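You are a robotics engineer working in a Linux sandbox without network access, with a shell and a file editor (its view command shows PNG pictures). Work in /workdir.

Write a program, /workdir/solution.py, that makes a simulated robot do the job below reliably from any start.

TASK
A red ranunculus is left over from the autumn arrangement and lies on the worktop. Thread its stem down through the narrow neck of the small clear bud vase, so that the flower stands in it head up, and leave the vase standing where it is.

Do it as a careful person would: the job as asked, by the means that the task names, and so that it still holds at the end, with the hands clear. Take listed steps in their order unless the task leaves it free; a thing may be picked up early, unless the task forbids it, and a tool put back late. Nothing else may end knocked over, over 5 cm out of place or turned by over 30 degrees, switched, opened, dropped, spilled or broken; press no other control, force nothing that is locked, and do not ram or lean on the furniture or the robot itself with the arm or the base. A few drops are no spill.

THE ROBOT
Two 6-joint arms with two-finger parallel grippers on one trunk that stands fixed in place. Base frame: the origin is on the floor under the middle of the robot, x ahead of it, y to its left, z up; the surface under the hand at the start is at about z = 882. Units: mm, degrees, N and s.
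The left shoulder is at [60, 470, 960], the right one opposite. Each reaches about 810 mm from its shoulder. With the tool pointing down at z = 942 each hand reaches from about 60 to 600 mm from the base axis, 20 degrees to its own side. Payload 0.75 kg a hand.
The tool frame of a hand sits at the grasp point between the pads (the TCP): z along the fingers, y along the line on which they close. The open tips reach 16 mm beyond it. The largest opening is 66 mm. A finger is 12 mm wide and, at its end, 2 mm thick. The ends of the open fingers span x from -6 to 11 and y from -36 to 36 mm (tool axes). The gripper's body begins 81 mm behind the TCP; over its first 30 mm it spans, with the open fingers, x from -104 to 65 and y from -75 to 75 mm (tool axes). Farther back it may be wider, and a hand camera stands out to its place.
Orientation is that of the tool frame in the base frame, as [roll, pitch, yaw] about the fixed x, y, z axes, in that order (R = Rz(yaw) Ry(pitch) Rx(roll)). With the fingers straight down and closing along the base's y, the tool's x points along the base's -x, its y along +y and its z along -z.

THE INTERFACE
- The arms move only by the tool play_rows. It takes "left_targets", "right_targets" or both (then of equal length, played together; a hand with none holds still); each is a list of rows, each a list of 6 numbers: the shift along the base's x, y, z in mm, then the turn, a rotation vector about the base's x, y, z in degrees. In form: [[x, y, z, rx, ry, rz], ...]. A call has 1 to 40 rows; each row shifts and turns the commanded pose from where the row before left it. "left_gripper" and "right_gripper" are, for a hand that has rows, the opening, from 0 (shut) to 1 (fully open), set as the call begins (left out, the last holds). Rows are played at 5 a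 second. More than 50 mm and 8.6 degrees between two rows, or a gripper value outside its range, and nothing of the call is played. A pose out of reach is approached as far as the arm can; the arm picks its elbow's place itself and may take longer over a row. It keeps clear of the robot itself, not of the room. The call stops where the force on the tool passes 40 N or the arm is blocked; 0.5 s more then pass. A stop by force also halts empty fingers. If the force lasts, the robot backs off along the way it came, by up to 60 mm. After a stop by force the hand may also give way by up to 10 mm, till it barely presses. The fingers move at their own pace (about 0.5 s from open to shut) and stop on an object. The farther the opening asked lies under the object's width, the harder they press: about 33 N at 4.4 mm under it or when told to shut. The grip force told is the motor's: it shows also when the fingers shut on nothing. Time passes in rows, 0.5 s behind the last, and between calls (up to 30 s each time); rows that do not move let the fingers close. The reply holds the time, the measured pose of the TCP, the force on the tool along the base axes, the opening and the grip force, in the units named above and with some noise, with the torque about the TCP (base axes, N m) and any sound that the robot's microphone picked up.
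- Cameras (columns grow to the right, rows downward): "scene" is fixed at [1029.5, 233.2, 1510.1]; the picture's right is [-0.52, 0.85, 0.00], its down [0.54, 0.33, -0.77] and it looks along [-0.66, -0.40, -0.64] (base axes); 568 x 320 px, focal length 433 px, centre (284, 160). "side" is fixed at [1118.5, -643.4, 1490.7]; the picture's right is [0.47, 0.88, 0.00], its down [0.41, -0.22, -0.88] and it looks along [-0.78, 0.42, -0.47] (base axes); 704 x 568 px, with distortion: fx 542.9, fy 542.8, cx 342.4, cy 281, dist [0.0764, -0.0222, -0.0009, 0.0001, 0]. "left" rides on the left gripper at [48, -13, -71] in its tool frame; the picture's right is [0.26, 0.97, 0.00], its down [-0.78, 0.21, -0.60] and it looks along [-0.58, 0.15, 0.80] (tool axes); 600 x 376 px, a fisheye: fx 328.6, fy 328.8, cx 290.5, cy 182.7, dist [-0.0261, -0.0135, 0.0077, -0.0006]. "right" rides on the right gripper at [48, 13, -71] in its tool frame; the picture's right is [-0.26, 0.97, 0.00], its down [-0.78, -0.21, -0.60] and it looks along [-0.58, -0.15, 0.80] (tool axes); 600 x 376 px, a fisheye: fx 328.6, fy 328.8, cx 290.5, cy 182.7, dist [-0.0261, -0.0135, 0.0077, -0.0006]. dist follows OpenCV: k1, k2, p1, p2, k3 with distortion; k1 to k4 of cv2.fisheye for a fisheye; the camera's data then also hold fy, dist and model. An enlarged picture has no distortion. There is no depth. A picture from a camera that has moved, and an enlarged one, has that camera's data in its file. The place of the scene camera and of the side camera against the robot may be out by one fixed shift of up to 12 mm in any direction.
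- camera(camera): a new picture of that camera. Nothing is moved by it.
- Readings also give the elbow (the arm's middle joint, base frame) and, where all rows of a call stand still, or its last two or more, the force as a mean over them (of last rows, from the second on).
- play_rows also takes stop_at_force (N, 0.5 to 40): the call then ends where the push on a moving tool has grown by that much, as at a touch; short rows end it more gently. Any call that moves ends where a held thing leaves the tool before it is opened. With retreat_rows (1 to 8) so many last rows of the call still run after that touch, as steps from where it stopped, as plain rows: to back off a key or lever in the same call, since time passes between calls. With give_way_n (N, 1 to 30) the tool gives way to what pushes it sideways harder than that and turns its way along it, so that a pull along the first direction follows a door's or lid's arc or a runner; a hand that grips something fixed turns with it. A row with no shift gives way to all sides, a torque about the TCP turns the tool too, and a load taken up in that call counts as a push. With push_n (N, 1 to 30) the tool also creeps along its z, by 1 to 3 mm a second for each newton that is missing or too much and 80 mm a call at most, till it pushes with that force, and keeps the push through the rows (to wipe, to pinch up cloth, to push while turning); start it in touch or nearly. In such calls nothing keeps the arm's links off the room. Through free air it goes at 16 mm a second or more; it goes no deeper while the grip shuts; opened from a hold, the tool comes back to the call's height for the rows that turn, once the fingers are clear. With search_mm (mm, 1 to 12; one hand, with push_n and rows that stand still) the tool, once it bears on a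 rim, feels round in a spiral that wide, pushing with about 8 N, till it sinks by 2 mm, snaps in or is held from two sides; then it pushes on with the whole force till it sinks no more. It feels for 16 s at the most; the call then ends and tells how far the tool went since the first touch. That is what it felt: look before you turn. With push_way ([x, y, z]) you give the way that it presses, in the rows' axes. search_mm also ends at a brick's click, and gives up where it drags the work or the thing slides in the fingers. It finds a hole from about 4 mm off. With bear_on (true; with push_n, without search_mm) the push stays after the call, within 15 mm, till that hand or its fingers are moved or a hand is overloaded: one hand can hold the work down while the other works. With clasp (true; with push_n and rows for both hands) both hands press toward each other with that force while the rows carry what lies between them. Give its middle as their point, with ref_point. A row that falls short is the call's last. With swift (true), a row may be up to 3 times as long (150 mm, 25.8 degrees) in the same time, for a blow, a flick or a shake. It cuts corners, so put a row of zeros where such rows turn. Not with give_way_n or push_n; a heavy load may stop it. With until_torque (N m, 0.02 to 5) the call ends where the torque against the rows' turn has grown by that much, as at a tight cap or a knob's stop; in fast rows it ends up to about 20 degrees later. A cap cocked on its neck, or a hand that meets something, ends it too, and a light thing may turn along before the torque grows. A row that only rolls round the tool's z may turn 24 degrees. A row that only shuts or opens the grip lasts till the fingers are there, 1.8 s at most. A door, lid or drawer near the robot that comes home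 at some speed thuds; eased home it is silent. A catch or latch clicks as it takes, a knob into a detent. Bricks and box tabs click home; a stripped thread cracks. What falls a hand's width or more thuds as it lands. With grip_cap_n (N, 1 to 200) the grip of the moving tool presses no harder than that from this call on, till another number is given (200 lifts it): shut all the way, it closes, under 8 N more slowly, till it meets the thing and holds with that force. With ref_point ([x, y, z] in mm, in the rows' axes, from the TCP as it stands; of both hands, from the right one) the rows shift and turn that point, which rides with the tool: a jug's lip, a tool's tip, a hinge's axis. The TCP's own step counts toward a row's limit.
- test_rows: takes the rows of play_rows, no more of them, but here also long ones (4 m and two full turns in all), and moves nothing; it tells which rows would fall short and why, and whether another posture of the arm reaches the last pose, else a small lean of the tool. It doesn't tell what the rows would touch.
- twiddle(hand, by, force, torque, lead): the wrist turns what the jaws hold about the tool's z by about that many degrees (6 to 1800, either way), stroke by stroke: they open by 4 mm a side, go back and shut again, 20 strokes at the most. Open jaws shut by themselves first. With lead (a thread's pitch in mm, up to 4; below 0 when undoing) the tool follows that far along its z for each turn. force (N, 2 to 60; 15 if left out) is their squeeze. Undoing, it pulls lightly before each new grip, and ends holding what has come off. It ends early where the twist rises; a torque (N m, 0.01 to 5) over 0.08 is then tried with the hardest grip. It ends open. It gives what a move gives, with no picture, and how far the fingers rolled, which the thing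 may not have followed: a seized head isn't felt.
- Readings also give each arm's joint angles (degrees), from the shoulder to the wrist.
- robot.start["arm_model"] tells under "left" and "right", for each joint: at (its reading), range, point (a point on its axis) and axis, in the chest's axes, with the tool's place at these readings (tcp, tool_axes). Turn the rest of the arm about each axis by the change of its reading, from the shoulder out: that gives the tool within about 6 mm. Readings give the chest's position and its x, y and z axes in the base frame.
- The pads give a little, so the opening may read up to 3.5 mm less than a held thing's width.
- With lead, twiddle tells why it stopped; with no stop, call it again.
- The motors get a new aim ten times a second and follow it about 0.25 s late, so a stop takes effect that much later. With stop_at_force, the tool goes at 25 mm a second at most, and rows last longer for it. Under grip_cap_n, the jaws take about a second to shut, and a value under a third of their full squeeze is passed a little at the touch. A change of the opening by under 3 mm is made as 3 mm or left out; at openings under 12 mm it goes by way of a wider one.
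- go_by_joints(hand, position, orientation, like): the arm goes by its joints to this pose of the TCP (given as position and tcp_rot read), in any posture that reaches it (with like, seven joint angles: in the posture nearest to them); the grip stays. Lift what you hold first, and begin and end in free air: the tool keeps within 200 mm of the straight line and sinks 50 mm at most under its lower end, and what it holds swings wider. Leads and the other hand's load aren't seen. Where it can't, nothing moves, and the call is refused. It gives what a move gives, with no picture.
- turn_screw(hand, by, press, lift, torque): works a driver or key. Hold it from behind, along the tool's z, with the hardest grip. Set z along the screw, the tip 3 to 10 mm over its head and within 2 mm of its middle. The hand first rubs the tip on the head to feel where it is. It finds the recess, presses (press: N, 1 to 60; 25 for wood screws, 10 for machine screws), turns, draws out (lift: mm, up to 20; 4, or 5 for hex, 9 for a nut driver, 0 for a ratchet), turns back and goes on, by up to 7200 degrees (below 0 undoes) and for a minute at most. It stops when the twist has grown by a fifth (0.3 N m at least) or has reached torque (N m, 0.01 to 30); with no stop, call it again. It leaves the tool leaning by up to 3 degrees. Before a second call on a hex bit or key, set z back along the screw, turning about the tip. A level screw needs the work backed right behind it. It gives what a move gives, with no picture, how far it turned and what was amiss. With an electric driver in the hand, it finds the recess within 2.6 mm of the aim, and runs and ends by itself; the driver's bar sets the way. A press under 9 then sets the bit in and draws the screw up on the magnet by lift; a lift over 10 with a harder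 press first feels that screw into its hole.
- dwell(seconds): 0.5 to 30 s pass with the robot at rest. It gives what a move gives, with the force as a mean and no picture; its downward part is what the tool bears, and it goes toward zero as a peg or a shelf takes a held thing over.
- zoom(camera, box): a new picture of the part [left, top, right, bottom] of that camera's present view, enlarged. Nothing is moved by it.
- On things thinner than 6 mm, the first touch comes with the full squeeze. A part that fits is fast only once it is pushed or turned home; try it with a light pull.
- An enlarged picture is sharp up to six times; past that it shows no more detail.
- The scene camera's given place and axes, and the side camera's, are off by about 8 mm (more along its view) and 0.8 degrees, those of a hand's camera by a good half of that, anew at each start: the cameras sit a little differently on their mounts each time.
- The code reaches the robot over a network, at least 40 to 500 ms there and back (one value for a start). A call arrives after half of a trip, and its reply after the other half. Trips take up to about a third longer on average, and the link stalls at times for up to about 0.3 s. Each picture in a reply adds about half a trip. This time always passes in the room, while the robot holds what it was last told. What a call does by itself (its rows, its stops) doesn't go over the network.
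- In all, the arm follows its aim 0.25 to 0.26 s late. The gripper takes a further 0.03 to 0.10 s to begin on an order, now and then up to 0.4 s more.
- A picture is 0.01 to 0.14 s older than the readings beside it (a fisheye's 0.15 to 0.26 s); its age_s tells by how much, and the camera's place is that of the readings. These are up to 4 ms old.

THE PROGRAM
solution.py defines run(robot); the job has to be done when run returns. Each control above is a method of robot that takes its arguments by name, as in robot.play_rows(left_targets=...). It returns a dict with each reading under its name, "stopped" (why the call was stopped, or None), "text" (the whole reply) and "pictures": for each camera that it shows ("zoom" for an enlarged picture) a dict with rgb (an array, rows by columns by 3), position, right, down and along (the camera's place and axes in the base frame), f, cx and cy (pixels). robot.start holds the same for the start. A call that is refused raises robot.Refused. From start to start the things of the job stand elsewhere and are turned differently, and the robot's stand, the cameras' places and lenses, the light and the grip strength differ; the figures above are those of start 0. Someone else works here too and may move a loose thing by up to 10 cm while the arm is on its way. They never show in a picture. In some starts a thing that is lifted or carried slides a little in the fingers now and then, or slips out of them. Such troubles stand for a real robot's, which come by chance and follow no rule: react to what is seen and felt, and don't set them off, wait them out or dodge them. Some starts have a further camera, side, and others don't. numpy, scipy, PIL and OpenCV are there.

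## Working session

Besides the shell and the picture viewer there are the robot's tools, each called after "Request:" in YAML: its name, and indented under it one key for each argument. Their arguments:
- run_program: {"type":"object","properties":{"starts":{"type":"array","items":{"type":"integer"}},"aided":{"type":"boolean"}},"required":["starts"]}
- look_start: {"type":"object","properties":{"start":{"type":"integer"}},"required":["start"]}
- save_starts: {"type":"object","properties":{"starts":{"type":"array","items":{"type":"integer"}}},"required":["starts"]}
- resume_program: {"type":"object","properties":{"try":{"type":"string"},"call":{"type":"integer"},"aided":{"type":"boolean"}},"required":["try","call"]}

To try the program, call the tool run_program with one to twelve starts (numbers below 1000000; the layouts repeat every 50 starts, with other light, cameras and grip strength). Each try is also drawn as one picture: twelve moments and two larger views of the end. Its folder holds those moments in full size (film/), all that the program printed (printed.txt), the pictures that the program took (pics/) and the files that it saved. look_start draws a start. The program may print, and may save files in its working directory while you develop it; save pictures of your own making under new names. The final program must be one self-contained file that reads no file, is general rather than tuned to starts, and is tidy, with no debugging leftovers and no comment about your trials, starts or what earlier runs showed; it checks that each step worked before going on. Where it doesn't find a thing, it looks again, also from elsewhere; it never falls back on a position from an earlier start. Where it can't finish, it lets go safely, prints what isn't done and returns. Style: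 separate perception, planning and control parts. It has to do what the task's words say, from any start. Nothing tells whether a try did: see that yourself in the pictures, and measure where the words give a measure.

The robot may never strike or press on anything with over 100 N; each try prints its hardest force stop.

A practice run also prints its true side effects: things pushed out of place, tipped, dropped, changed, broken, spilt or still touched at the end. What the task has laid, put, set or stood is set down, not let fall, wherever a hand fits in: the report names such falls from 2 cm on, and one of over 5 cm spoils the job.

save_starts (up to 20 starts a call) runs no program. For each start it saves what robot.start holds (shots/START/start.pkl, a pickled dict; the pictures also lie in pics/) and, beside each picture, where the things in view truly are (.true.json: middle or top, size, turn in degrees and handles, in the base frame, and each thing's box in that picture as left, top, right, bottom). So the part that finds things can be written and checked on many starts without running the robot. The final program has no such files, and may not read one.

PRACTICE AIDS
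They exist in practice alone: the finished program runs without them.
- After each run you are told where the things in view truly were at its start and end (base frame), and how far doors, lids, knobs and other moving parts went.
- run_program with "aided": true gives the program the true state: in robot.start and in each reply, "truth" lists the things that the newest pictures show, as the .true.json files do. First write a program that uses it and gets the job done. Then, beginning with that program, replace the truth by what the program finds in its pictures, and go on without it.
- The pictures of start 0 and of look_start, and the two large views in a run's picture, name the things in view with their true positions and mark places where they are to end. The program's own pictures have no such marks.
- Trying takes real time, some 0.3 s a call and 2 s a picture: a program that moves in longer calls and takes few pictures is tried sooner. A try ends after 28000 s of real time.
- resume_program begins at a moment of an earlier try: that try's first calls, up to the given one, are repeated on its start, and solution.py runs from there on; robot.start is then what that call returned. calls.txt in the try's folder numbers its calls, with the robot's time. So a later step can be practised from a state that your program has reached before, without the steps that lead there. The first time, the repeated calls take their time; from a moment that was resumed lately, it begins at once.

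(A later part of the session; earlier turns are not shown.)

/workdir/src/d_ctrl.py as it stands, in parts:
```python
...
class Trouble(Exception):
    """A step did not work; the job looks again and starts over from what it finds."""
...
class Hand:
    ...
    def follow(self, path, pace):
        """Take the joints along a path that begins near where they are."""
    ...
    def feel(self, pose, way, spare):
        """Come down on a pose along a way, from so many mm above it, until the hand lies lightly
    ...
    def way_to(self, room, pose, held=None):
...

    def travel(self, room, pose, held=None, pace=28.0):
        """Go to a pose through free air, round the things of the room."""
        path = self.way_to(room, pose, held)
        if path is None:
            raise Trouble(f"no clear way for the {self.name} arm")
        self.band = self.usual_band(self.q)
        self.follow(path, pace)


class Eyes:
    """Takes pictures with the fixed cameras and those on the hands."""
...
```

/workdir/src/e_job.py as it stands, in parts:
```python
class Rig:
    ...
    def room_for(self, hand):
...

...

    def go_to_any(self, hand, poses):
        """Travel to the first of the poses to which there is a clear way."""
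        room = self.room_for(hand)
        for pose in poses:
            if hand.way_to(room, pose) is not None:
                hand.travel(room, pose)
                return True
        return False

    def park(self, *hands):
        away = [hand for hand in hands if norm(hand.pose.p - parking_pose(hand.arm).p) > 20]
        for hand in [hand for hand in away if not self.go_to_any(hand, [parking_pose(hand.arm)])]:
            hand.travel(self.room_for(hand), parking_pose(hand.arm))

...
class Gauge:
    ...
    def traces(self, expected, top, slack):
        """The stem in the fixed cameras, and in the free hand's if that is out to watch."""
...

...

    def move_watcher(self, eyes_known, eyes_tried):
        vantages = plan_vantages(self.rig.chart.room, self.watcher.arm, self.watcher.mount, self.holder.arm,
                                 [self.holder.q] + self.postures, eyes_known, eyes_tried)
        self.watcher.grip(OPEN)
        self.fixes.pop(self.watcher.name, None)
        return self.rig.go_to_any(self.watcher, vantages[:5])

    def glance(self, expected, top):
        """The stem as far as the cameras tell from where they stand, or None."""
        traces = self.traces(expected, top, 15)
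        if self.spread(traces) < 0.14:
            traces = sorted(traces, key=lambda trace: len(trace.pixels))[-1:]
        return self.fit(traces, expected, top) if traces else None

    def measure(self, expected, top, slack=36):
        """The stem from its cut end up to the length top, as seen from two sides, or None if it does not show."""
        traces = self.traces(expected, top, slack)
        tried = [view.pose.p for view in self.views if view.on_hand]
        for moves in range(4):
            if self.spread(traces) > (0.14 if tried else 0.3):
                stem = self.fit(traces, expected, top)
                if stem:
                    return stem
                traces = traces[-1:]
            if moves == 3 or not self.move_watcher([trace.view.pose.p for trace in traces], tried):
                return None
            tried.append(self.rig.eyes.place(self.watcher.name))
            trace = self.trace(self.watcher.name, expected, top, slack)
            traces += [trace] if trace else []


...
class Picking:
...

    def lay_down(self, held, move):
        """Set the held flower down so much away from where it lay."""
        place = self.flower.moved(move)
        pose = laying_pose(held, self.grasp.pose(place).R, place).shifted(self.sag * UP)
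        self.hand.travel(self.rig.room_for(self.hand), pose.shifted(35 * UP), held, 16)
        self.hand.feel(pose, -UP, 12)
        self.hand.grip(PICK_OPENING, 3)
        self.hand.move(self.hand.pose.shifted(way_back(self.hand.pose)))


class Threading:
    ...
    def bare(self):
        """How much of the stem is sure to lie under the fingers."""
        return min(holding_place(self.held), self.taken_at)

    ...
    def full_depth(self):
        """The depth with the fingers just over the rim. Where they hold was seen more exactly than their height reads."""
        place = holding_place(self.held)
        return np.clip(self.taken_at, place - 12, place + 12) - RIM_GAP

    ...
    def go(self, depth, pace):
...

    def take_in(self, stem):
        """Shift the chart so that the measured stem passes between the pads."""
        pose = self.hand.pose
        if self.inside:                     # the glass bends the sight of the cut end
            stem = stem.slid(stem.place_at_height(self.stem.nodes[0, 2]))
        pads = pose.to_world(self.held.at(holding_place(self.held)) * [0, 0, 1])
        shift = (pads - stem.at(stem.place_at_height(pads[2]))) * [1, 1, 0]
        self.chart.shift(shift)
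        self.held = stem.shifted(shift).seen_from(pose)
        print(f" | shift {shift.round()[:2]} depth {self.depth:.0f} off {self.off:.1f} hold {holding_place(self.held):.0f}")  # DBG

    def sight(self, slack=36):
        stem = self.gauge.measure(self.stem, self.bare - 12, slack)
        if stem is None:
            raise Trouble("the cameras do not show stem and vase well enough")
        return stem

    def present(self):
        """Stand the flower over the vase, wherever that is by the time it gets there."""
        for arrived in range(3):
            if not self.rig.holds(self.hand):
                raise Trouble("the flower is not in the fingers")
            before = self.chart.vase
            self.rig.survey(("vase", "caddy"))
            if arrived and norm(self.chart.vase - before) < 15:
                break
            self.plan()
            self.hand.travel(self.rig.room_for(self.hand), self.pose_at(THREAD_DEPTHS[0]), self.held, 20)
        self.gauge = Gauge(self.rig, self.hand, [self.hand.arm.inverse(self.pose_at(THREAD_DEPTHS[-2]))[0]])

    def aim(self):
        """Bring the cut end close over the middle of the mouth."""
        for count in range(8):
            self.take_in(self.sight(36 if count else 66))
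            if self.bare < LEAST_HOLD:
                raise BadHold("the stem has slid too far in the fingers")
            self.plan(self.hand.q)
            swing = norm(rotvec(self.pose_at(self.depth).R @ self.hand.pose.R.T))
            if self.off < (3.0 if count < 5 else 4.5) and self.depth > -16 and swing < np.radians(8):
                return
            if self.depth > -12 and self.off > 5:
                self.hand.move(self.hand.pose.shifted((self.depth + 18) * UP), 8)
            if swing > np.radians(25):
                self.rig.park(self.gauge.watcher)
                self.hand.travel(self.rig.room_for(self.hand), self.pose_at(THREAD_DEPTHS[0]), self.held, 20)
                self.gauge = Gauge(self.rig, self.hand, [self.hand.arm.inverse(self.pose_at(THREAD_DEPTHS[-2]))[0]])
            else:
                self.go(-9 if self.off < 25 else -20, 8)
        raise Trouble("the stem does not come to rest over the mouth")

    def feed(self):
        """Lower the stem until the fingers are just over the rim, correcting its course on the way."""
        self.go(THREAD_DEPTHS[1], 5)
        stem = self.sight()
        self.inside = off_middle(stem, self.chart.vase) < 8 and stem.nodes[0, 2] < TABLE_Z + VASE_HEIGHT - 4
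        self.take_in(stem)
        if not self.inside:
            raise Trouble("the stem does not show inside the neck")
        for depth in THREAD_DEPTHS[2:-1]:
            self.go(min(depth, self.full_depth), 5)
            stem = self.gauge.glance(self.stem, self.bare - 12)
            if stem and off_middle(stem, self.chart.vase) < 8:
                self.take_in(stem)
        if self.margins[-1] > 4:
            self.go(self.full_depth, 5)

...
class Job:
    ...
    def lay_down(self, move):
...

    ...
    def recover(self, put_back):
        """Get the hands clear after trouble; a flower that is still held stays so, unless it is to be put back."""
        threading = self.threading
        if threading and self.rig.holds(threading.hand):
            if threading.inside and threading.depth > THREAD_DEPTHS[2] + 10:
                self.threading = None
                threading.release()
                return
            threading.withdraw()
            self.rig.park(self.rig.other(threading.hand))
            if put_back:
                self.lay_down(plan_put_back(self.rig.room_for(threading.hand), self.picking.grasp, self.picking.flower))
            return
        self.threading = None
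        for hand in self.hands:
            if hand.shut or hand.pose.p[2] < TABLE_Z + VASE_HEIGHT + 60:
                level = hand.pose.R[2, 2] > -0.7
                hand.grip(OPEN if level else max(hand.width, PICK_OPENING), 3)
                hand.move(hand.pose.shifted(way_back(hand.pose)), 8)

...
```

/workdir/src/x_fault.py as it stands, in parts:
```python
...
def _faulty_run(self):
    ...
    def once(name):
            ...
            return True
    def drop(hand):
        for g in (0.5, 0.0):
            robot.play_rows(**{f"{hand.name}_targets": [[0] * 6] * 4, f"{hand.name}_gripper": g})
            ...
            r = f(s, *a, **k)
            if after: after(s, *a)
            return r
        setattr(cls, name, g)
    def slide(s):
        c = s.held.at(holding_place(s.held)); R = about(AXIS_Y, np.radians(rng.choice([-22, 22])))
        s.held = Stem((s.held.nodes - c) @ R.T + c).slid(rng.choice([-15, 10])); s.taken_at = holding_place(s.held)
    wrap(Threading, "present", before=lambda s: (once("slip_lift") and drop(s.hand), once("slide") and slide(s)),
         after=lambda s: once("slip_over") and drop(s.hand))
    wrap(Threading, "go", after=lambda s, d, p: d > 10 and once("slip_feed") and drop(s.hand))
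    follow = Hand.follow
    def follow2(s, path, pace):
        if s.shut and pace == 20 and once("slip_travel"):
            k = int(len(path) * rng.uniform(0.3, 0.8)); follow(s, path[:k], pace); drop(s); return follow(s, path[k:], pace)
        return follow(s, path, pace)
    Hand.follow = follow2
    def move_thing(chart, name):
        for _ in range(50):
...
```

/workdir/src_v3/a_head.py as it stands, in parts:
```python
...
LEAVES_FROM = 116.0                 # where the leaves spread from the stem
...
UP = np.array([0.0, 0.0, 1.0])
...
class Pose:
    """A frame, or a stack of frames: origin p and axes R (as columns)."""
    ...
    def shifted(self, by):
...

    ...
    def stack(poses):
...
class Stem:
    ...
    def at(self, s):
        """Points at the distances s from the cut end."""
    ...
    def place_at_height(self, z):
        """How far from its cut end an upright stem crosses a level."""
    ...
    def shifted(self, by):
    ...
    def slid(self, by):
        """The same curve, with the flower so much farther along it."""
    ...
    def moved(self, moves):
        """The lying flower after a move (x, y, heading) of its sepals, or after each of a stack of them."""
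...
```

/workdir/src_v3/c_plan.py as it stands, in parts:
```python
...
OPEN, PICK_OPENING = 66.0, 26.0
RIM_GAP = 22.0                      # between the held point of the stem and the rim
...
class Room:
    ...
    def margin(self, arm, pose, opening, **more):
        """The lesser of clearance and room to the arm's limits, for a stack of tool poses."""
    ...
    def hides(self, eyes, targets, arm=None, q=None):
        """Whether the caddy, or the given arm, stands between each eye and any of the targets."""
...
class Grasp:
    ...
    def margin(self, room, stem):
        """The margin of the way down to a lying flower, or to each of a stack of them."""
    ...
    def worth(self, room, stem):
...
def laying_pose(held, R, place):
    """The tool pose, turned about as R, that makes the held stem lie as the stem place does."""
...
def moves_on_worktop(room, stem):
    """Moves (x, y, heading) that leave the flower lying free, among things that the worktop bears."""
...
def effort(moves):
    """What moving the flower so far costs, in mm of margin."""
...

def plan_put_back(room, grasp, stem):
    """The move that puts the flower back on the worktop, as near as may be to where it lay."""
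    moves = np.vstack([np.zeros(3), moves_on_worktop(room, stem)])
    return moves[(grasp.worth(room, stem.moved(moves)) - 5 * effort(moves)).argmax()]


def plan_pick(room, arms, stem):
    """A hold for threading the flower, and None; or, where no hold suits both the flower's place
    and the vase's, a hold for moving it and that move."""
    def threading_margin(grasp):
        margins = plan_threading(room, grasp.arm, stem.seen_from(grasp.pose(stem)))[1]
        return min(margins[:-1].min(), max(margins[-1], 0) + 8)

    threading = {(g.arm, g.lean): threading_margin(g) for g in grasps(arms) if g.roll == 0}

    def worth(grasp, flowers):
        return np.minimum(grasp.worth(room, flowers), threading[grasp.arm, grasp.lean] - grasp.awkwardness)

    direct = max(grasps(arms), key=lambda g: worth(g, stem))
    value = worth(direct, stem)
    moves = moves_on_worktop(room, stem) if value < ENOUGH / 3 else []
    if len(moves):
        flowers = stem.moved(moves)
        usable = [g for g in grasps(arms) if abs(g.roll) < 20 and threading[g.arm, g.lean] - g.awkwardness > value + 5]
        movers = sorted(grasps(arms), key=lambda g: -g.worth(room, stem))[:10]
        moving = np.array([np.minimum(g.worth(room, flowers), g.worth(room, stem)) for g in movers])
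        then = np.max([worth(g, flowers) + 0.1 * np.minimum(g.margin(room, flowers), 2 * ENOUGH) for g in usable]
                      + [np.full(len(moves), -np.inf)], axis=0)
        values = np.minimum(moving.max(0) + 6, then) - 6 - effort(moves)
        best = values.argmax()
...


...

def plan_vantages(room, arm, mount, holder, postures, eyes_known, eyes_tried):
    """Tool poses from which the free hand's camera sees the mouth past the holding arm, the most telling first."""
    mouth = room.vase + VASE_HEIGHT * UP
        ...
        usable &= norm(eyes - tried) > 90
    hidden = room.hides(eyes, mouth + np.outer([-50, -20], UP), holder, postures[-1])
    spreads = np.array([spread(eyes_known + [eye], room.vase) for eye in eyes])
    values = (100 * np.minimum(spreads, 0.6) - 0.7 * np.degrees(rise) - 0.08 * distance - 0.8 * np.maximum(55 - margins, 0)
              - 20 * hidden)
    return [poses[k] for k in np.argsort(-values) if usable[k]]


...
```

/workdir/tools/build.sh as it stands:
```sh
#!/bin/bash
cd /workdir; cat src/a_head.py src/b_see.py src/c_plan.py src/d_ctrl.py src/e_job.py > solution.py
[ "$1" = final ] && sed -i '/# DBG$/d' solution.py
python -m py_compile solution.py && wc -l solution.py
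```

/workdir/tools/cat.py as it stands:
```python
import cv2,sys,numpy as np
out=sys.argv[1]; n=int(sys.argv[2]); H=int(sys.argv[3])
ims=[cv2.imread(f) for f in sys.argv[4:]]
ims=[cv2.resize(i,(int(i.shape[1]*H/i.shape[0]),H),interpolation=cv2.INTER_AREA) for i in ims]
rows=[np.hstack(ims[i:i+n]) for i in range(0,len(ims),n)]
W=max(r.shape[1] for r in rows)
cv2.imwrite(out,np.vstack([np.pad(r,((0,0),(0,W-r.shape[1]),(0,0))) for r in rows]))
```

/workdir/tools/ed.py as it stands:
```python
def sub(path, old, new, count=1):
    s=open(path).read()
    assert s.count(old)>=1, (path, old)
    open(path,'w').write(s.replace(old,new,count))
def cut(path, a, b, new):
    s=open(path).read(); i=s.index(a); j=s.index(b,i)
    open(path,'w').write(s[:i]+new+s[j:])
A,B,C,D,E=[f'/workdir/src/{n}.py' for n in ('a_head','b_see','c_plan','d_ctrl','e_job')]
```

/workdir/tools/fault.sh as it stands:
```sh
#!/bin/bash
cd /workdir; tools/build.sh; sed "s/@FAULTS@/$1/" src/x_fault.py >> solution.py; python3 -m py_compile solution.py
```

```bash
cd /workdir && for s in 218 201; do echo "== $s"; cat runs/034_start$s/log.txt | cut -c1-260 | head -24; done; ls runs/034_start218/pics | grep -v json | tr '\n' ' ' | cut -c1-700; ls runs/034_start201/film; python3 tools/cat.py view/a.png 2 420 $(for s in 201 205 211 218; do ls runs/034_start$s/film/*.png | tail -3 | head -1; done)
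```

```text
== 218
plan FAULT slide
 scene F0.72 V?0.43>0.73/0.91 V0.73[504 143] C0.39[468 324]
 side F0.87 V0.61[513 121] C0.55[480 295]
plan left 25 0 None
 scene F0.73 V?0.43>0.73/0.91 V0.73[504 142] C0.40[468 325]
  under 0.78 [13.9 -1.4] [ 2.5 11.9] 30/0 m45  under 0.75 [-1.  -6.4] [ 2.5 14.1] 30/0 m38 feel [14.3 10.7  6.9  3.3 -0.5 -0.7 -0.9] F16  under 0.58 [-1.  -1.9] [ 2.5 14.1] along 1.9 across -0.9 sag -0.9

*** fault slide
 pads 260 width 2.9 V?0.43>0.73/0.91 V0.73[504 142] C0.39[468 324]
  threading [48. 65. 60. 55. 48.] [22. 25. 28. 30. 30.]
 pads 231 width 2.9 V?0.45>0.73/0.93 V0.73[503 143] C0.27[578 -56]
 V?0.41>0.60/0.14 V?0.28>0.19/0.03 V?0.27>0.21/0.34 C0.26[480 297]
  scene 0.67 0.90 79  side 0.57 0.16  right 0.60 0.72 None  right 0.63 0.75 None  right 0.69 0.82 63Starting over: the cameras do not show stem and vase well enough.
 pads 242 width 2.9 pads 236 width 2.9 V?0.44>0.73/0.91 V0.73[504 142] C0.27[578 -56]
 V0.56[512 119] C0.23[ 336 -131]
  threading [48. 65. 60. 54. 47.] [22. 25. 28. 30. 30.]
 pads 242 width 2.9 V?0.44>0.72/0.91 V0.72[504 142] C0.27[578 -56]
 V?0.36>0.58/0.03 V?0.30>0.22/0.35 V?0.28>0.20/0.01 C0.28[482 294]
  scene 0.69 0.92 76  side 0.56 0.05  right 0.62 0.73 None  right 0.59 0.71 None  right 0.65 0.74 73Starting over: the cameras do not show stem and vase well enough.
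 pads 249 width 2.9 pads 244 width 2.9 V?0.44>0.72/0.90 V0.72[504 142] C0.27[578 -56]
 V?0.41>0.61/0.14 V?0.27>0.19/0.00 V?0.25>0.25/0.19 C0.25[482 298]
  threading [48. 65. 60. 54. 47.] [22. 25. 28. 30. 30.]
 pads 256 width 2.9 V?0.43>0.73/0.90 V0.73[504 142] C0.27[578 -56]
 V?0.40>0.59/0.12 V?0.28>0.21/0.36 V?0.25>0.25/0.18 C0.26[480 297]
== 201
plan FAULT slip_over
 scene F0.53 V?0.35>0.75/0.86 V0.75[462 143] C0.39[470 318]
 side F0.82 V?0.54>0.66/0.97 V0.66[464 129] C0.42[478 302]
plan right 0 -15 None
 scene F0.51 V?0.34>0.74/0.86 V0.74[462 143] C0.38[470 320]
  under 0.79 [ 8.2 -4. ] [ 2.4 15.2] 0/-15 m70  under 0.95 [ 1.1 -6. ] [ 2.5 16.7] 0/-15 m71 feel [16.3 10.   7.1  4.3  1.8  1.8  2.1] F16  under 0.94 [ 0.7 -3.6] [ 2.5 14.9] along -2.7 across -2.5 sag 2.1
 pads 218 width 2.7 V?0.33>0.68/0.85 V0.68[462 144] C0.37[470 320]
  threading [29. 44. 45. 47. 46.] [40. 35. 35. 35. 35.]
 pads 217 width 2.7 V?0.34>0.74/0.86 V0.74[462 143] C0.26[478 330]
 V?0.53>0.65/0.91 V0.65[464 129] C0.41[478 302]

*** fault slip_over
  scene 0.44 0.63 None  side 0.65 0.97 88  left 0.64 0.84 None  left 0.54 0.95 None  left 0.76 0.93 NoneStarting over: the cameras do not show stem and vase well enough.
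 pads 121 width 0.0 pads 123 width 0.0 V?0.34>0.29/0.29 V?0.34>0.75/0.86 V0.75[462 144] C0.20[486 316]
 V?0.53>0.64/0.97 V0.64[464 130] C0.41[478 302]
  threading [30. 44. 45. 45. 41.] [40. 35. 35. 35. 35.]
 pads 119 width 0.0 V?0.34>0.75/0.87 V0.75[462 144] C0.22[476 316]
 V?0.53>0.64/0.95 V0.64[464 129] C0.41[478 302]
  scene 0.41 0.52 None  side 0.62 0.95 101  left 0.63 0.84 None  left 0.55 0.95 None  left 0.76 0.93 NoneStarting over: the cameras do not show stem and vase well enough.
 pads 116 width 0.0 pads 118 width 0.0 V?0.33>0.75/0.86 V0.75[462 143] C0.25[489 309]
 V?0.50>0.63/0.92 V0.63[464 131] C0.41[478 302]
  threading [30. 44. 45. 46. 42.] [40. 35. 35. 35. 35.]
 pads 120 width 0.0 V?0.34>0.74/0.87 V0.74[462 144] C0.22[476 311]
 V?0.51>0.62/0.96 V0.62[464 129] C0.42[478 302]
000_left.png 000_right.png 000_scene.png 000_side.png 006_zoom.png 008_zoom.png 009_zoom.png 014_zoom.png 015_zoom.png 016_left.png 019_left.png 031_left.png 035_left.png 036_zoom.png 037_zoom.png 042_left.png 043_zoom.png 044_zoom.png 046_zoom.png 047_zoom.png 048_zoom.png 049_zoom.png 050_zoom.png 051_zoom.png 056_zoom.png 060_zoom.png 065_zoom.png 066_left.png 069_left.png 070_zoom.png 071_zoom.png 072_zoom.png 075_left.png 076_zoom.png 077_zoom.png 078_zoom.png 079_zoom.png 080_zoom.png 081_zoom.png 082_zoom.png 084_zoom.png 088_zoom.png 092_zoom.png 096_zoom.png 097_left.png 101_left.png 102_zoom.png 103_zoom.png 104_zoom.png 105_zoom.png 106_zoom.png 107_zoom.png 109_left.png 110_zoom.
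00_0s.png
01_21s.png
02_38s.png
03_59s.png
04_77s.png
05_96s.png
06_115s.png
07_142s.png
08_178s.png
09_210s.png
10_250s.png
11_289s.png
```

View /workdir/view/a.png

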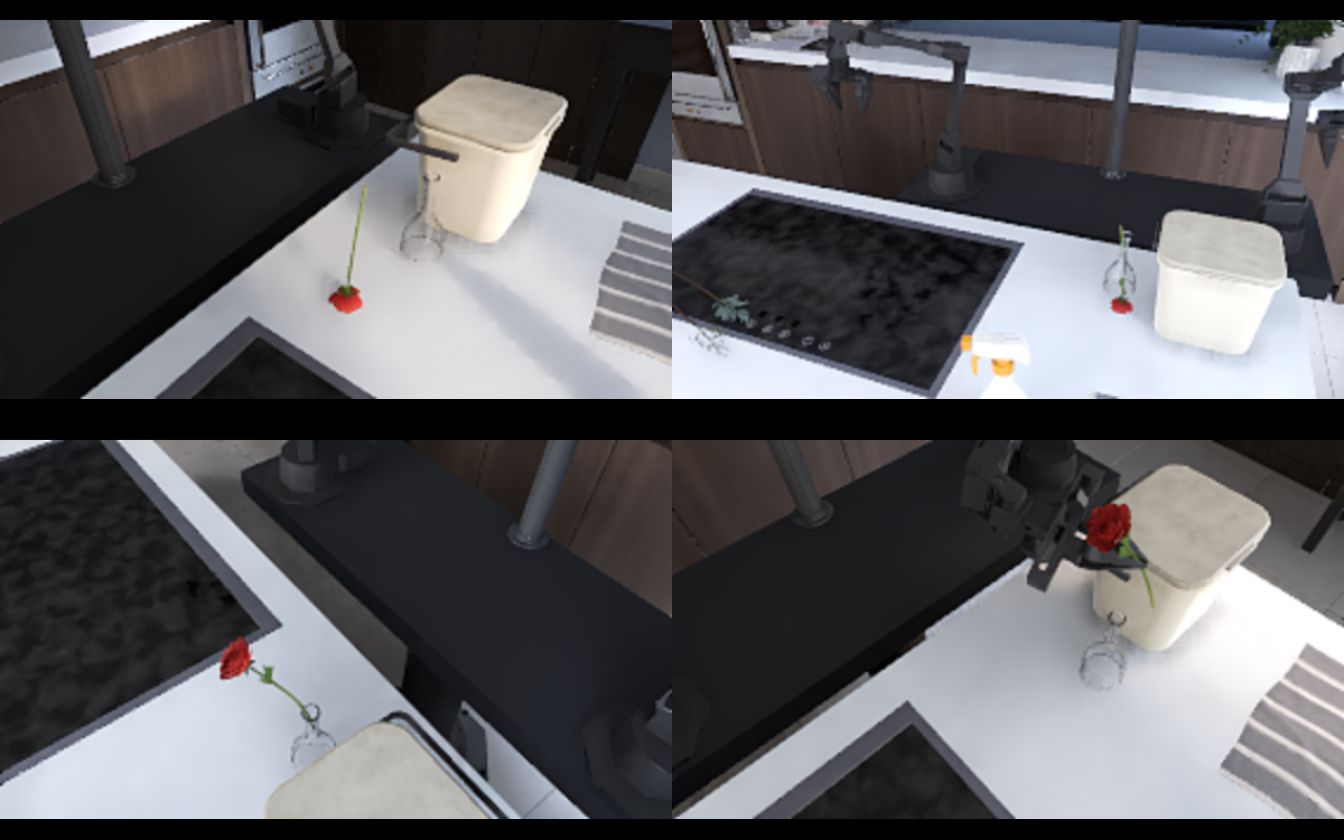

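```bash
cd /workdir && python3 tools/cat.py view/a.png 3 400 runs/034_start218/pics/{042_left,050_zoom,051_zoom,056_zoom,060_zoom,065_zoom}.png; grep -n "stop\|left the tool" runs/034_start201/log.txt | cut -c1-400
```

```text
26: pads 118 width 0.0Starting over: the right arm did not get there: stopped in row 5 (right hand): the held thing left the tool; the commanded pose is now the measured one.
```

View /workdir/view/a.png

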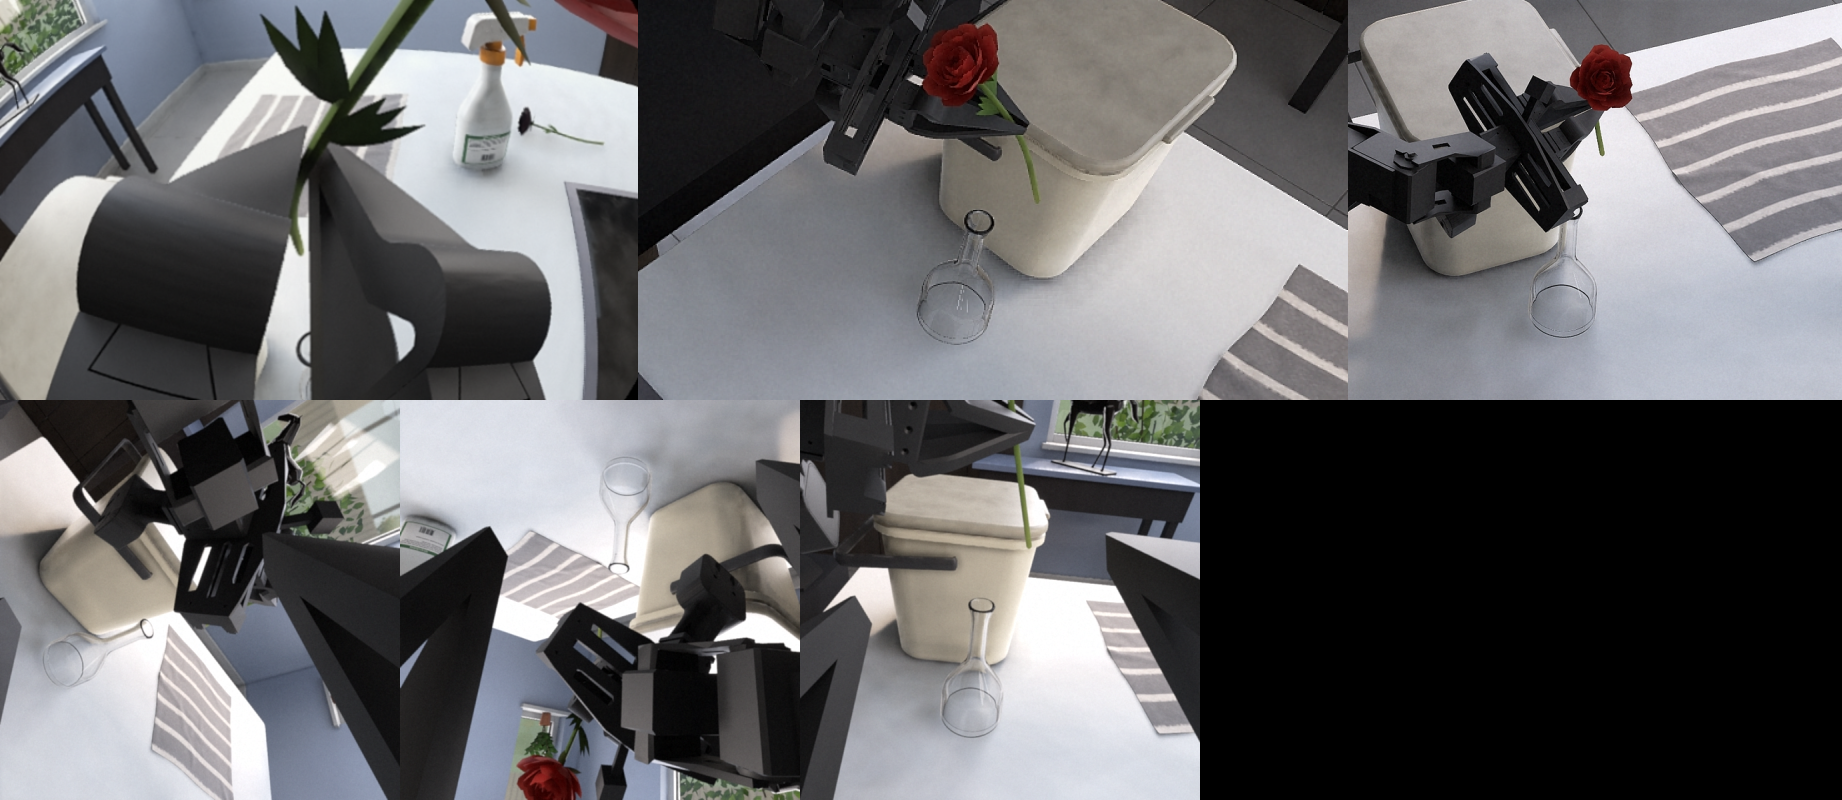

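```bash
cd /workdir && python3 - <<'EOF'
import sys; sys.path.insert(0,'tools')
from ed import *
# vantages see the stem too
sub(C,'''def plan_vantages(room, arm, mount, holder, postures, eyes_known, eyes_tried):
    """Tool poses from which the free hand's camera sees the mouth past the holding arm, the most telling first."""''',
'''def plan_vantages(room, arm, mount, holder, postures, stem, eyes_known, eyes_tried):
    """Tool poses from which the free hand's camera sees mouth and stem past the holding arm, the most telling first."""''')
sub(C,'''    hidden = room.hides(eyes, mouth + np.outer([-50, -20], UP), holder, postures[-1])
''','''    stem_hidden = room.hides(eyes, stem.at([5, 35]), holder, postures[0])
    hidden_later = room.hides(eyes, mouth + np.outer([-50, -20], UP), holder, postures[-1])
''')
sub(C,'              - 20 * hidden)','              - 60 * stem_hidden - 20 * hidden_later)')
sub(E,'def move_watcher(self, eyes_known, eyes_tried):','def move_watcher(self, stem, eyes_known, eyes_tried):')
sub(E,'[self.holder.q] + self.postures, eyes_known, eyes_tried)','[self.holder.q] + self.postures, stem, eyes_known, eyes_tried)')
sub(E,'self.move_watcher([trace','self.move_watcher(expected, [trace')
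sub(E,'def glance(self, expected, top):','def glance(self, expected, top, slack=15):')
sub(E,'traces = self.traces(expected, top, 15)','traces = self.traces(expected, top, slack)')
# laying down
cut(C,'def plan_put_back(','def plan_pick(','''def plan_layings(room, grasp, held, stem, move):
    """Tool poses that set the held flower down so much away from where it lay, or near there, the best
    first. The last ones are for a flower that has turned in the fingers too far to be laid level."""
    moves = np.vstack([move, moves_on_worktop(room, stem)])
    values = np.minimum(grasp.worth(room, stem.moved(moves)), 5) - 5 * effort(moves - move)
    places = [stem.moved(each) for each in moves[np.argsort(-values)[:40]]]
    ways = []
    for poses in ([laying_pose(held, grasp.pose(place).R, place) for place in places], [grasp.pose(place) for place in places]):
        margins = room.margin(grasp.arm, Pose.stack(poses), PICK_OPENING + 10, near_table=True)
        ways += [pose for pose, margin in zip(poses, margins) if margin > -3][:4]
    return ways


''')
cut(E,'    def lay_down(self, held, move):','        self.hand.feel(pose, -UP, 12)','''    def lay_down(self, held, move):
        """Set the held flower down about so much away from where it lay."""
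        poses = plan_layings(self.rig.room_for(self.hand), self.grasp, held, self.flower, move)
        above = self.rig.go_to_any(self.hand, [pose.shifted((self.sag + 35) * UP) for pose in poses], held)
        if above is None:
            raise Trouble("there is no clear way to lay the flower down")
''')
sub(E,'self.hand.feel(pose, -UP, 12)','self.hand.feel(above.shifted(-35 * UP), -UP, 12)')
cut(E,'    def go_to_any(self, hand, poses):','    def park(','''    def go_to_any(self, hand, poses, held=None):
        """Travel to the first of the poses to which there is a clear way, and return it; or None."""
        room = self.room_for(hand)
        for pose in poses:
            if hand.way_to(room, pose, held) is not None:
                hand.travel(room, pose, held)
                return pose
        return None

''')
sub(E,"self.lay_down(plan_put_back(self.rig.room_for(threading.hand), self.picking.grasp, self.picking.flower))","self.lay_down(np.zeros(3))")
sub(D,'def travel(self, room, pose, held=None, pace=28.0):','def travel(self, room, pose, held=None):')
sub(D,'''        self.follow(path, pace)


class Eyes''','''        self.follow(path, 20.0 if held else 28.0)


class Eyes''')
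sub(E,'self.held, 20)','self.held)',5)
# partial sight, slides
cut(E,'    def sight(self, slack=36):','    def present(self):','''    def sight(self, slack=36):
        """The held stem, and whether it was seen from two sides."""
        stem = self.gauge.measure(self.stem, self.bare - 12, slack)
        guess = stem or self.gauge.glance(self.stem, self.bare - 12, slack)
        if guess is None:
            raise Trouble("the cameras do not show stem and vase well enough")
        return guess, stem is not None

''')
sub(E,'''            self.take_in(self.sight(36 if count else 66))
''','''            stem, sure = self.sight(36 if count else 66)
            self.take_in(stem)
''')
sub(E,'if self.off < (3.0 if count','if sure and self.off < (3.0 if count')
sub(E,'self.go(-9 if self.off < 25 else -20, 8)','self.go(-9 if sure and self.off < 25 else -20, 8)')
sub(E,'        stem = self.sight()\n','        stem, _ = self.sight()\n')
sub(E,'''        if self.inside:                     # the glass bends the sight of the cut end
            stem = stem.slid(stem.place_at_height(self.stem.nodes[0, 2]))
''','''        sunk = stem.place_at_height(self.stem.nodes[0, 2])
        if self.inside and sunk < 25:       # the glass bends the sight of the cut end by nearly that much
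            stem = stem.slid(sunk)
''')
sub(E,'return np.clip(self.taken_at, place - 12, place + 12) - RIM_GAP','return min(np.clip(self.taken_at, place - 12, place + 12), LEAVES_FROM) - RIM_GAP')
sub(E,'''            self.go(min(depth, self.full_depth), 5)
            stem = self.gauge.glance''','''            self.go(max(min(depth, self.full_depth), self.depth), 5)
            stem = self.gauge.glance''')
sub(E,'''        if self.margins[-1] > 4:
''','''        if self.margins[-1] > 4 and self.depth < self.full_depth:
''')
EOF
sed -n '/    def feed/,/    def withdraw/p;/    def present/,/    def feed/p' src/e_job.py
```

```text
    def present(self):
        """Stand the flower over the vase, wherever that is by the time it gets there."""
        for arrived in range(3):
            if not self.rig.holds(self.hand):
                raise Trouble("the flower is not in the fingers")
            before = self.chart.vase
            self.rig.survey(("vase", "caddy"))
            if arrived and norm(self.chart.vase - before) < 15:
                break
            self.plan()
            self.hand.travel(self.rig.room_for(self.hand), self.pose_at(THREAD_DEPTHS[0]), self.held)
        self.gauge = Gauge(self.rig, self.hand, [self.hand.arm.inverse(self.pose_at(THREAD_DEPTHS[-2]))[0]])

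    def aim(self):
        """Bring the cut end close over the middle of the mouth."""
        for count in range(8):
            stem, sure = self.sight(36 if count else 66)
            self.take_in(stem)
            if self.bare < LEAST_HOLD:
                raise BadHold("the stem has slid too far in the fingers")
            self.plan(self.hand.q)
            swing = norm(rotvec(self.pose_at(self.depth).R @ self.hand.pose.R.T))
            if sure and self.off < (3.0 if count < 5 else 4.5) and self.depth > -16 and swing < np.radians(8):
                return
            if self.depth > -12 and self.off > 5:
                self.hand.move(self.hand.pose.shifted((self.depth + 18) * UP), 8)
            if swing > np.radians(25):
                self.rig.park(self.gauge.watcher)
                self.hand.travel(self.rig.room_for(self.hand), self.pose_at(THREAD_DEPTHS[0]), self.held)
                self.gauge = Gauge(self.rig, self.hand, [self.hand.arm.inverse(self.pose_at(THREAD_DEPTHS[-2]))[0]])
            else:
                self.go(-9 if sure and self.off < 25 else -20, 8)
        raise Trouble("the stem does not come to rest over the mouth")

    def feed(self):
    def feed(self):
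        """Lower the stem until the fingers are just over the rim, correcting its course on the way."""
        self.go(THREAD_DEPTHS[1], 5)
        stem, _ = self.sight()
        self.inside = off_middle(stem, self.chart.vase) < 8 and stem.nodes[0, 2] < TABLE_Z + VASE_HEIGHT - 4
        self.take_in(stem)
        if not self.inside:
            raise Trouble("the stem does not show inside the neck")
        for depth in THREAD_DEPTHS[2:-1]:
            self.go(max(min(depth, self.full_depth), self.depth), 5)
            stem = self.gauge.glance(self.stem, self.bare - 12)
            if stem and off_middle(stem, self.chart.vase) < 8:
                self.take_in(stem)
        if self.margins[-1] > 4 and self.depth < self.full_depth:
            self.go(self.full_depth, 5)

    def withdraw(self):
```

```bash
cd /workdir && python3 - <<'EOF'
import sys; sys.path.insert(0,'tools')
from ed import *
F='/workdir/src/x_fault.py'
sub(F,'''    def drop(hand):
        for g in (0.5, 0.0):''','''    def drop(hand, wide=0.5):
        for g in (wide, 0.0):''')
sub(F,'after=lambda s: once("slip_over") and drop(s.hand))','after=lambda s: (once("slip_over") and drop(s.hand), once("sink_over") and drop(s.hand, 0.12)))')
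sub(F,'after=lambda s, d, p: d > 10 and once("slip_feed") and drop(s.hand))','after=lambda s, d, p: d > 10 and (once("slip_feed") and drop(s.hand), once("sink_feed") and drop(s.hand, 0.12)))')
EOF
tools/fault.sh '["sink_over","sink_over","slide","slip_feed","slide"]'
```

```text
1906 solution.py
```

Request:
run_program:
  starts: [218,208,215,207,210,205,202,219]

```text
start 218: the program ran to its end; ended at 126 s after 68 calls; force stops 0; side effects: none; picture: runs/035_start218/film.png
truly, at the start (base frame, mm): ranunculus middle [460.0, -31.0, 893.0], turned 115.0 degrees; bud vase top [512.0, 125.0, 892.0], turned -87.0 degrees; food waste caddy handle middle [386.0, 300.0, 1033.0], turned to -94.0 degrees (shut -94.0, open 94.0); food waste caddy lid middle [481.0, 300.0, 1075.0], turned to -0.0 degrees (shut 0.0, open 108.0); food waste caddy middle [480.0, 300.0, 974.0], turned 90.0 degrees; bud vase middle [512.0, 125.0, 955.0], turned -87.0 degrees
truly, at the end (base frame, mm): ranunculus middle [506.0, 120.0, 998.0], turned -49.0 degrees; bud vase top [512.0, 125.0, 892.0], turned -87.0 degrees; food waste caddy handle middle [386.0, 300.0, 1033.0], turned to -94.0 degrees (shut -94.0, open 94.0); food waste caddy lid middle [481.0, 300.0, 1075.0], turned to -0.0 degrees (shut 0.0, open 108.0); food waste caddy middle [480.0, 300.0, 974.0], turned 90.0 degrees
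truly, parts that move: food waste caddy handle turns from -94 (shut) to 94 (open) degrees: -94 at the start, -94 to -94 on the way, -94 at the end; food waste caddy lid turns from 0 (shut) to 108 (open) degrees: -0 at the start, -0 to -0 on the way, -0 at the end; leaf mist bottle trigger turns from 0 (shut) to 20 (open) degrees: -0 at the start, -0 to -0 on the way, -0 at the end
['plan FAULT slide', 'plan left 25 0 None', 'The flower stands in the vase.']

start 208: the program ran to its end; ended at 104 s after 64 calls; force stops 0; side effects: none; picture: runs/035_start208/film.png
truly, at the start (base frame, mm): ranunculus middle [460.0, -31.0, 893.0], turned 115.0 degrees; bud vase top [407.0, 114.0, 892.0], turned 34.0 degrees; food waste caddy handle middle [386.0, 300.0, 1033.0], turned to -94.0 degrees (shut -94.0, open 94.0); food waste caddy lid middle [481.0, 300.0, 1075.0], turned to -0.0 degrees (shut 0.0, open 108.0); bud vase middle [407.0, 114.0, 955.0], turned 34.0 degrees; food waste caddy middle [480.0, 300.0, 974.0], turned 90.0 degrees
truly, at the end (base frame, mm): ranunculus middle [404.0, 121.0, 999.0], turned -159.0 degrees; bud vase top [407.0, 114.0, 892.0], turned 33.0 degrees; food waste caddy handle middle [386.0, 300.0, 1033.0], turned to -94.0 degrees (shut -94.0, open 94.0); food waste caddy lid middle [481.0, 300.0, 1075.0], turned to -0.0 degrees (shut 0.0, open 108.0); food waste caddy middle [480.0, 300.0, 974.0], turned 90.0 degrees
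truly, parts that move: food waste caddy handle turns from -94 (shut) to 94 (open) degrees: -94 at the start, -94 to -94 on the way, -94 at the end; food waste caddy lid turns from 0 (shut) to 108 (open) degrees: -0 at the start, -0 to -0 on the way, -0 at the end; leaf mist bottle trigger turns from 0 (shut) to 20 (open) degrees: -0 at the start, -0 to -0 on the way, -0 at the end
['plan FAULT slip_feed', 'plan right 0 -15 None', 'The flower stands in the vase.']

start 215: the program ran to its end; ended at 143 s after 101 calls; force stops 0; side effects: none; picture: runs/035_start215/film.png
truly, at the start (base frame, mm): ranunculus middle [460.0, 19.0, 893.0], turned 115.0 degrees; bud vase top [469.0, 158.0, 892.0], turned 79.0 degrees; food waste caddy handle middle [386.0, 350.0, 1033.0], turned to -94.0 degrees (shut -94.0, open 94.0); food waste caddy lid middle [481.0, 350.0, 1075.0], turned to -0.0 degrees (shut 0.0, open 108.0); bud vase middle [469.0, 158.0, 955.0], turned 79.0 degrees; food waste caddy middle [480.0, 350.0, 974.0], turned 90.0 degrees
truly, at the end (base frame, mm): ranunculus middle [472.0, 158.0, 999.0], turned 43.0 degrees; bud vase top [467.0, 163.0, 892.0], turned 86.0 degrees; food waste caddy handle middle [386.0, 350.0, 1033.0], turned to -94.0 degrees (shut -94.0, open 94.0); food waste caddy lid middle [481.0, 350.0, 1075.0], turned to -0.0 degrees (shut 0.0, open 108.0); food waste caddy middle [480.0, 350.0, 974.0], turned 90.0 degrees
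truly, parts that move: food waste caddy handle turns from -94 (shut) to 94 (open) degrees: -94 at the start, -94 to -94 on the way, -94 at the end; food waste caddy lid turns from 0 (shut) to 108 (open) degrees: -0 at the start, -0 to -0 on the way, -0 at the end; leaf mist bottle trigger turns from 0 (shut) to 20 (open) degrees: -0 at the start, -0 to -0 on the way, -0 at the end
['plan FAULT slip_feed', 'plan left 18 0 None', 'The flower stands in the vase.']

start 207: the program ran to its end; ended at 405 s after 257 calls; force stops 0; side effects: none; picture: runs/035_start207/film.png
truly, at the start (base frame, mm): ranunculus middle [460.0, -31.0, 893.0], turned 115.0 degrees; bud vase top [481.0, 106.0, 892.0], turned -172.0 degrees; food waste caddy handle middle [386.0, 300.0, 1033.0], turned to -94.0 degrees (shut -94.0, open 94.0); food waste caddy lid middle [481.0, 300.0, 1075.0], turned to -0.0 degrees (shut 0.0, open 108.0); food waste caddy middle [480.0, 300.0, 974.0], turned 90.0 degrees; bud vase middle [481.0, 106.0, 955.0], turned -172.0 degrees
truly, at the end (base frame, mm): ranunculus middle [825.0, 445.0, 894.0], turned 59.0 degrees; bud vase top [481.0, 106.0, 892.0], turned -172.0 degrees; food waste caddy handle middle [386.0, 300.0, 1033.0], turned to -94.0 degrees (shut -94.0, open 94.0); food waste caddy lid middle [481.0, 300.0, 1075.0], turned to -0.0 degrees (shut 0.0, open 108.0); food waste caddy middle [480.0, 300.0, 974.0], turned 90.0 degrees
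truly, parts that move: food waste caddy handle turns from -94 (shut) to 94 (open) degrees: -94 at the start, -94 to -94 on the way, -94 at the end; food waste caddy lid turns from 0 (shut) to 108 (open) degrees: -0 at the start, -0 to -0 on the way, -0 at the end; leaf mist bottle trigger turns from 0 (shut) to 20 (open) degrees: -0 at the start, -0 to -0 on the way, -0 at the end
['plan FAULT sink_over', 'plan right 0 -15 None', 'arting over: the cameras do not show stem and vase well enough.', 'Starting over: found no flower on the worktop.', 'Starting over: found no flower on the worktop.', 'Starting over: found no flower on the worktop.', 'Starting over: found no flower on the worktop.', 'Starting over: found no flower on the worktop.', 'Not done: the flower does not show standing in the vase.']

start 210: the program ran to its end; ended at 113 s after 66 calls; force stops 0; side effects: none; picture: runs/035_start210/film.png
truly, at the start (base frame, mm): ranunculus middle [460.0, -31.0, 893.0], turned 115.0 degrees; bud vase top [429.0, 113.0, 892.0], turned -83.0 degrees; food waste caddy handle middle [386.0, 300.0, 1033.0], turned to -94.0 degrees (shut -94.0, open 94.0); bud vase middle [429.0, 113.0, 955.0], turned -83.0 degrees; food waste caddy lid middle [481.0, 300.0, 1075.0], turned to -0.0 degrees (shut 0.0, open 108.0); food waste caddy middle [480.0, 300.0, 974.0], turned 90.0 degrees
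truly, at the end (base frame, mm): ranunculus middle [698.0, 188.0, 963.0], turned 39.0 degrees; bud vase top [429.0, 113.0, 892.0], turned -83.0 degrees; food waste caddy handle middle [386.0, 300.0, 1033.0], turned to -94.0 degrees (shut -94.0, open 94.0); food waste caddy lid middle [481.0, 300.0, 1075.0], turned to -0.0 degrees (shut 0.0, open 108.0); food waste caddy middle [480.0, 300.0, 974.0], turned 90.0 degrees
truly, parts that move: food waste caddy handle turns from -94 (shut) to 94 (open) degrees: -94 at the start, -94 to -94 on the way, -94 at the end; food waste caddy lid turns from 0 (shut) to 108 (open) degrees: -0 at the start, -0 to -0 on the way, -0 at the end; leaf mist bottle trigger turns from 0 (shut) to 20 (open) degrees: -0 at the start, -0 to -0 on the way, -0 at the end
['plan FAULT sink_over', 'plan right 0 -15 None', 'arting over: the cameras do not show stem and vase well enough.', 'Starting over: neither hand can take the flower where it lies.', 'Starting over: neither hand can take the flower where it lies.', 'Starting over: neither hand can take the flower where it lies.', 'Starting over: neither hand can take the flower where it lies.', 'Starting over: neither hand can take the flower where it lies.', 'Not done: the flower does not show standing in the vase.']

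start 205: the program ran to its end; ended at 363 s after 172 calls; force stops 0; side effects: none; picture: runs/035_start205/film.png
truly, at the start (base frame, mm): ranunculus middle [460.0, -31.0, 893.0], turned 115.0 degrees; bud vase top [438.0, 122.0, 892.0], turned -59.0 degrees; food waste caddy handle middle [386.0, 300.0, 1033.0], turned to -94.0 degrees (shut -94.0, open 94.0); food waste caddy lid middle [481.0, 300.0, 1075.0], turned to -0.0 degrees (shut 0.0, open 108.0); food waste caddy middle [480.0, 300.0, 974.0], turned 90.0 degrees; bud vase middle [438.0, 122.0, 955.0], turned -59.0 degrees; woody acacia branch middle [764.0, -725.0, 890.0], turned -5.0 degrees
truly, at the end (base frame, mm): ranunculus middle [798.0, -115.0, 967.0], turned -124.0 degrees; bud vase top [438.0, 122.0, 892.0], turned -59.0 degrees; food waste caddy handle middle [386.0, 300.0, 1033.0], turned to -94.0 degrees (shut -94.0, open 94.0); food waste caddy lid middle [481.0, 300.0, 1075.0], turned to -0.0 degrees (shut 0.0, open 108.0); food waste caddy middle [480.0, 300.0, 974.0], turned 90.0 degrees
truly, parts that move: food waste caddy handle turns from -94 (shut) to 94 (open) degrees: -94 at the start, -94 to -94 on the way, -94 at the end; food waste caddy lid turns from 0 (shut) to 108 (open) degrees: -0 at the start, -0 to -0 on the way, -0 at the end; leaf mist bottle trigger turns from 0 (shut) to 20 (open) degrees: -0 at the start, -0 to -0 on the way, -0 at the end
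['plan FAULT sink_over', 'plan right 0 -15 None', 'arting over: the cameras do not show stem and vase well enough.', 'Starting over: neither hand can take the flower where it lies.', 'Starting over: neither hand can take the flower where it lies.', 'Starting over: neither hand can take the flower where it lies.', 'Starting over: neither hand can take the flower where it lies.', 'Starting over: neither hand can take the flower where it lies.', 'Not done: the flower does not show standing in the vase.']

start 202: the program ran to its end; ended at 95 s after 60 calls; force stops 0; side effects: none; picture: runs/035_start202/film.png
truly, at the start (base frame, mm): ranunculus middle [460.0, 19.0, 893.0], turned 115.0 degrees; bud vase top [359.0, 161.0, 892.0], turned -154.0 degrees; food waste caddy handle middle [386.0, 350.0, 1033.0], turned to -94.0 degrees (shut -94.0, open 94.0); food waste caddy lid middle [481.0, 350.0, 1075.0], turned to -0.0 degrees (shut 0.0, open 108.0); bud vase middle [359.0, 161.0, 955.0], turned -154.0 degrees; food waste caddy middle [480.0, 350.0, 974.0], turned 90.0 degrees
truly, at the end (base frame, mm): ranunculus middle [360.0, 154.0, 999.0], turned 8.0 degrees; bud vase top [359.0, 161.0, 892.0], turned -154.0 degrees; food waste caddy handle middle [386.0, 350.0, 1033.0], turned to -94.0 degrees (shut -94.0, open 94.0); food waste caddy lid middle [481.0, 350.0, 1075.0], turned to -0.0 degrees (shut 0.0, open 108.0); food waste caddy middle [480.0, 350.0, 974.0], turned 90.0 degrees; bud vase middle [359.0, 161.0, 955.0], turned -154.0 degrees
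truly, parts that move: food waste caddy handle turns from -94 (shut) to 94 (open) degrees: -94 at the start, -94 to -94 on the way, -94 at the end; food waste caddy lid turns from 0 (shut) to 108 (open) degrees: -0 at the start, -0 to -0 on the way, -0 at the end; leaf mist bottle trigger turns from 0 (shut) to 20 (open) degrees: -0 at the start, -0 to -0 on the way, -0 at the end
['plan FAULT slide', 'plan left 18 0 None', 'The flower stands in the vase.']

start 219: the program ran to its end; ended at 128 s after 74 calls; force stops 0; side effects: none; picture: runs/035_start219/film.png
truly, at the start (base frame, mm): ranunculus middle [460.0, -31.0, 893.0], turned 115.0 degrees; bud vase top [419.0, 117.0, 892.0], turned 143.0 degrees; food waste caddy handle middle [386.0, 300.0, 1033.0], turned to -94.0 degrees (shut -94.0, open 94.0); bud vase middle [419.0, 117.0, 955.0], turned 143.0 degrees; food waste caddy lid middle [481.0, 300.0, 1075.0], turned to -0.0 degrees (shut 0.0, open 108.0); food waste caddy middle [480.0, 300.0, 974.0], turned 90.0 degrees
truly, at the end (base frame, mm): ranunculus middle [426.0, 114.0, 999.0], turned 49.0 degrees; bud vase top [419.0, 117.0, 892.0], turned 143.0 degrees; food waste caddy handle middle [386.0, 300.0, 1033.0], turned to -94.0 degrees (shut -94.0, open 94.0); food waste caddy lid middle [481.0, 300.0, 1075.0], turned to -0.0 degrees (shut 0.0, open 108.0); food waste caddy middle [480.0, 300.0, 974.0], turned 90.0 degrees
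truly, parts that move: food waste caddy handle turns from -94 (shut) to 94 (open) degrees: -94 at the start, -94 to -94 on the way, -94 at the end; food waste caddy lid turns from 0 (shut) to 108 (open) degrees: -0 at the start, -0 to -0 on the way, -0 at the end; leaf mist bottle trigger turns from 0 (shut) to 20 (open) degrees: -0 at the start, -0 to -0 on the way, -0 at the end
['plan FAULT slide', 'plan right 0 -15 None', 'The flower stands in the vase.']
```

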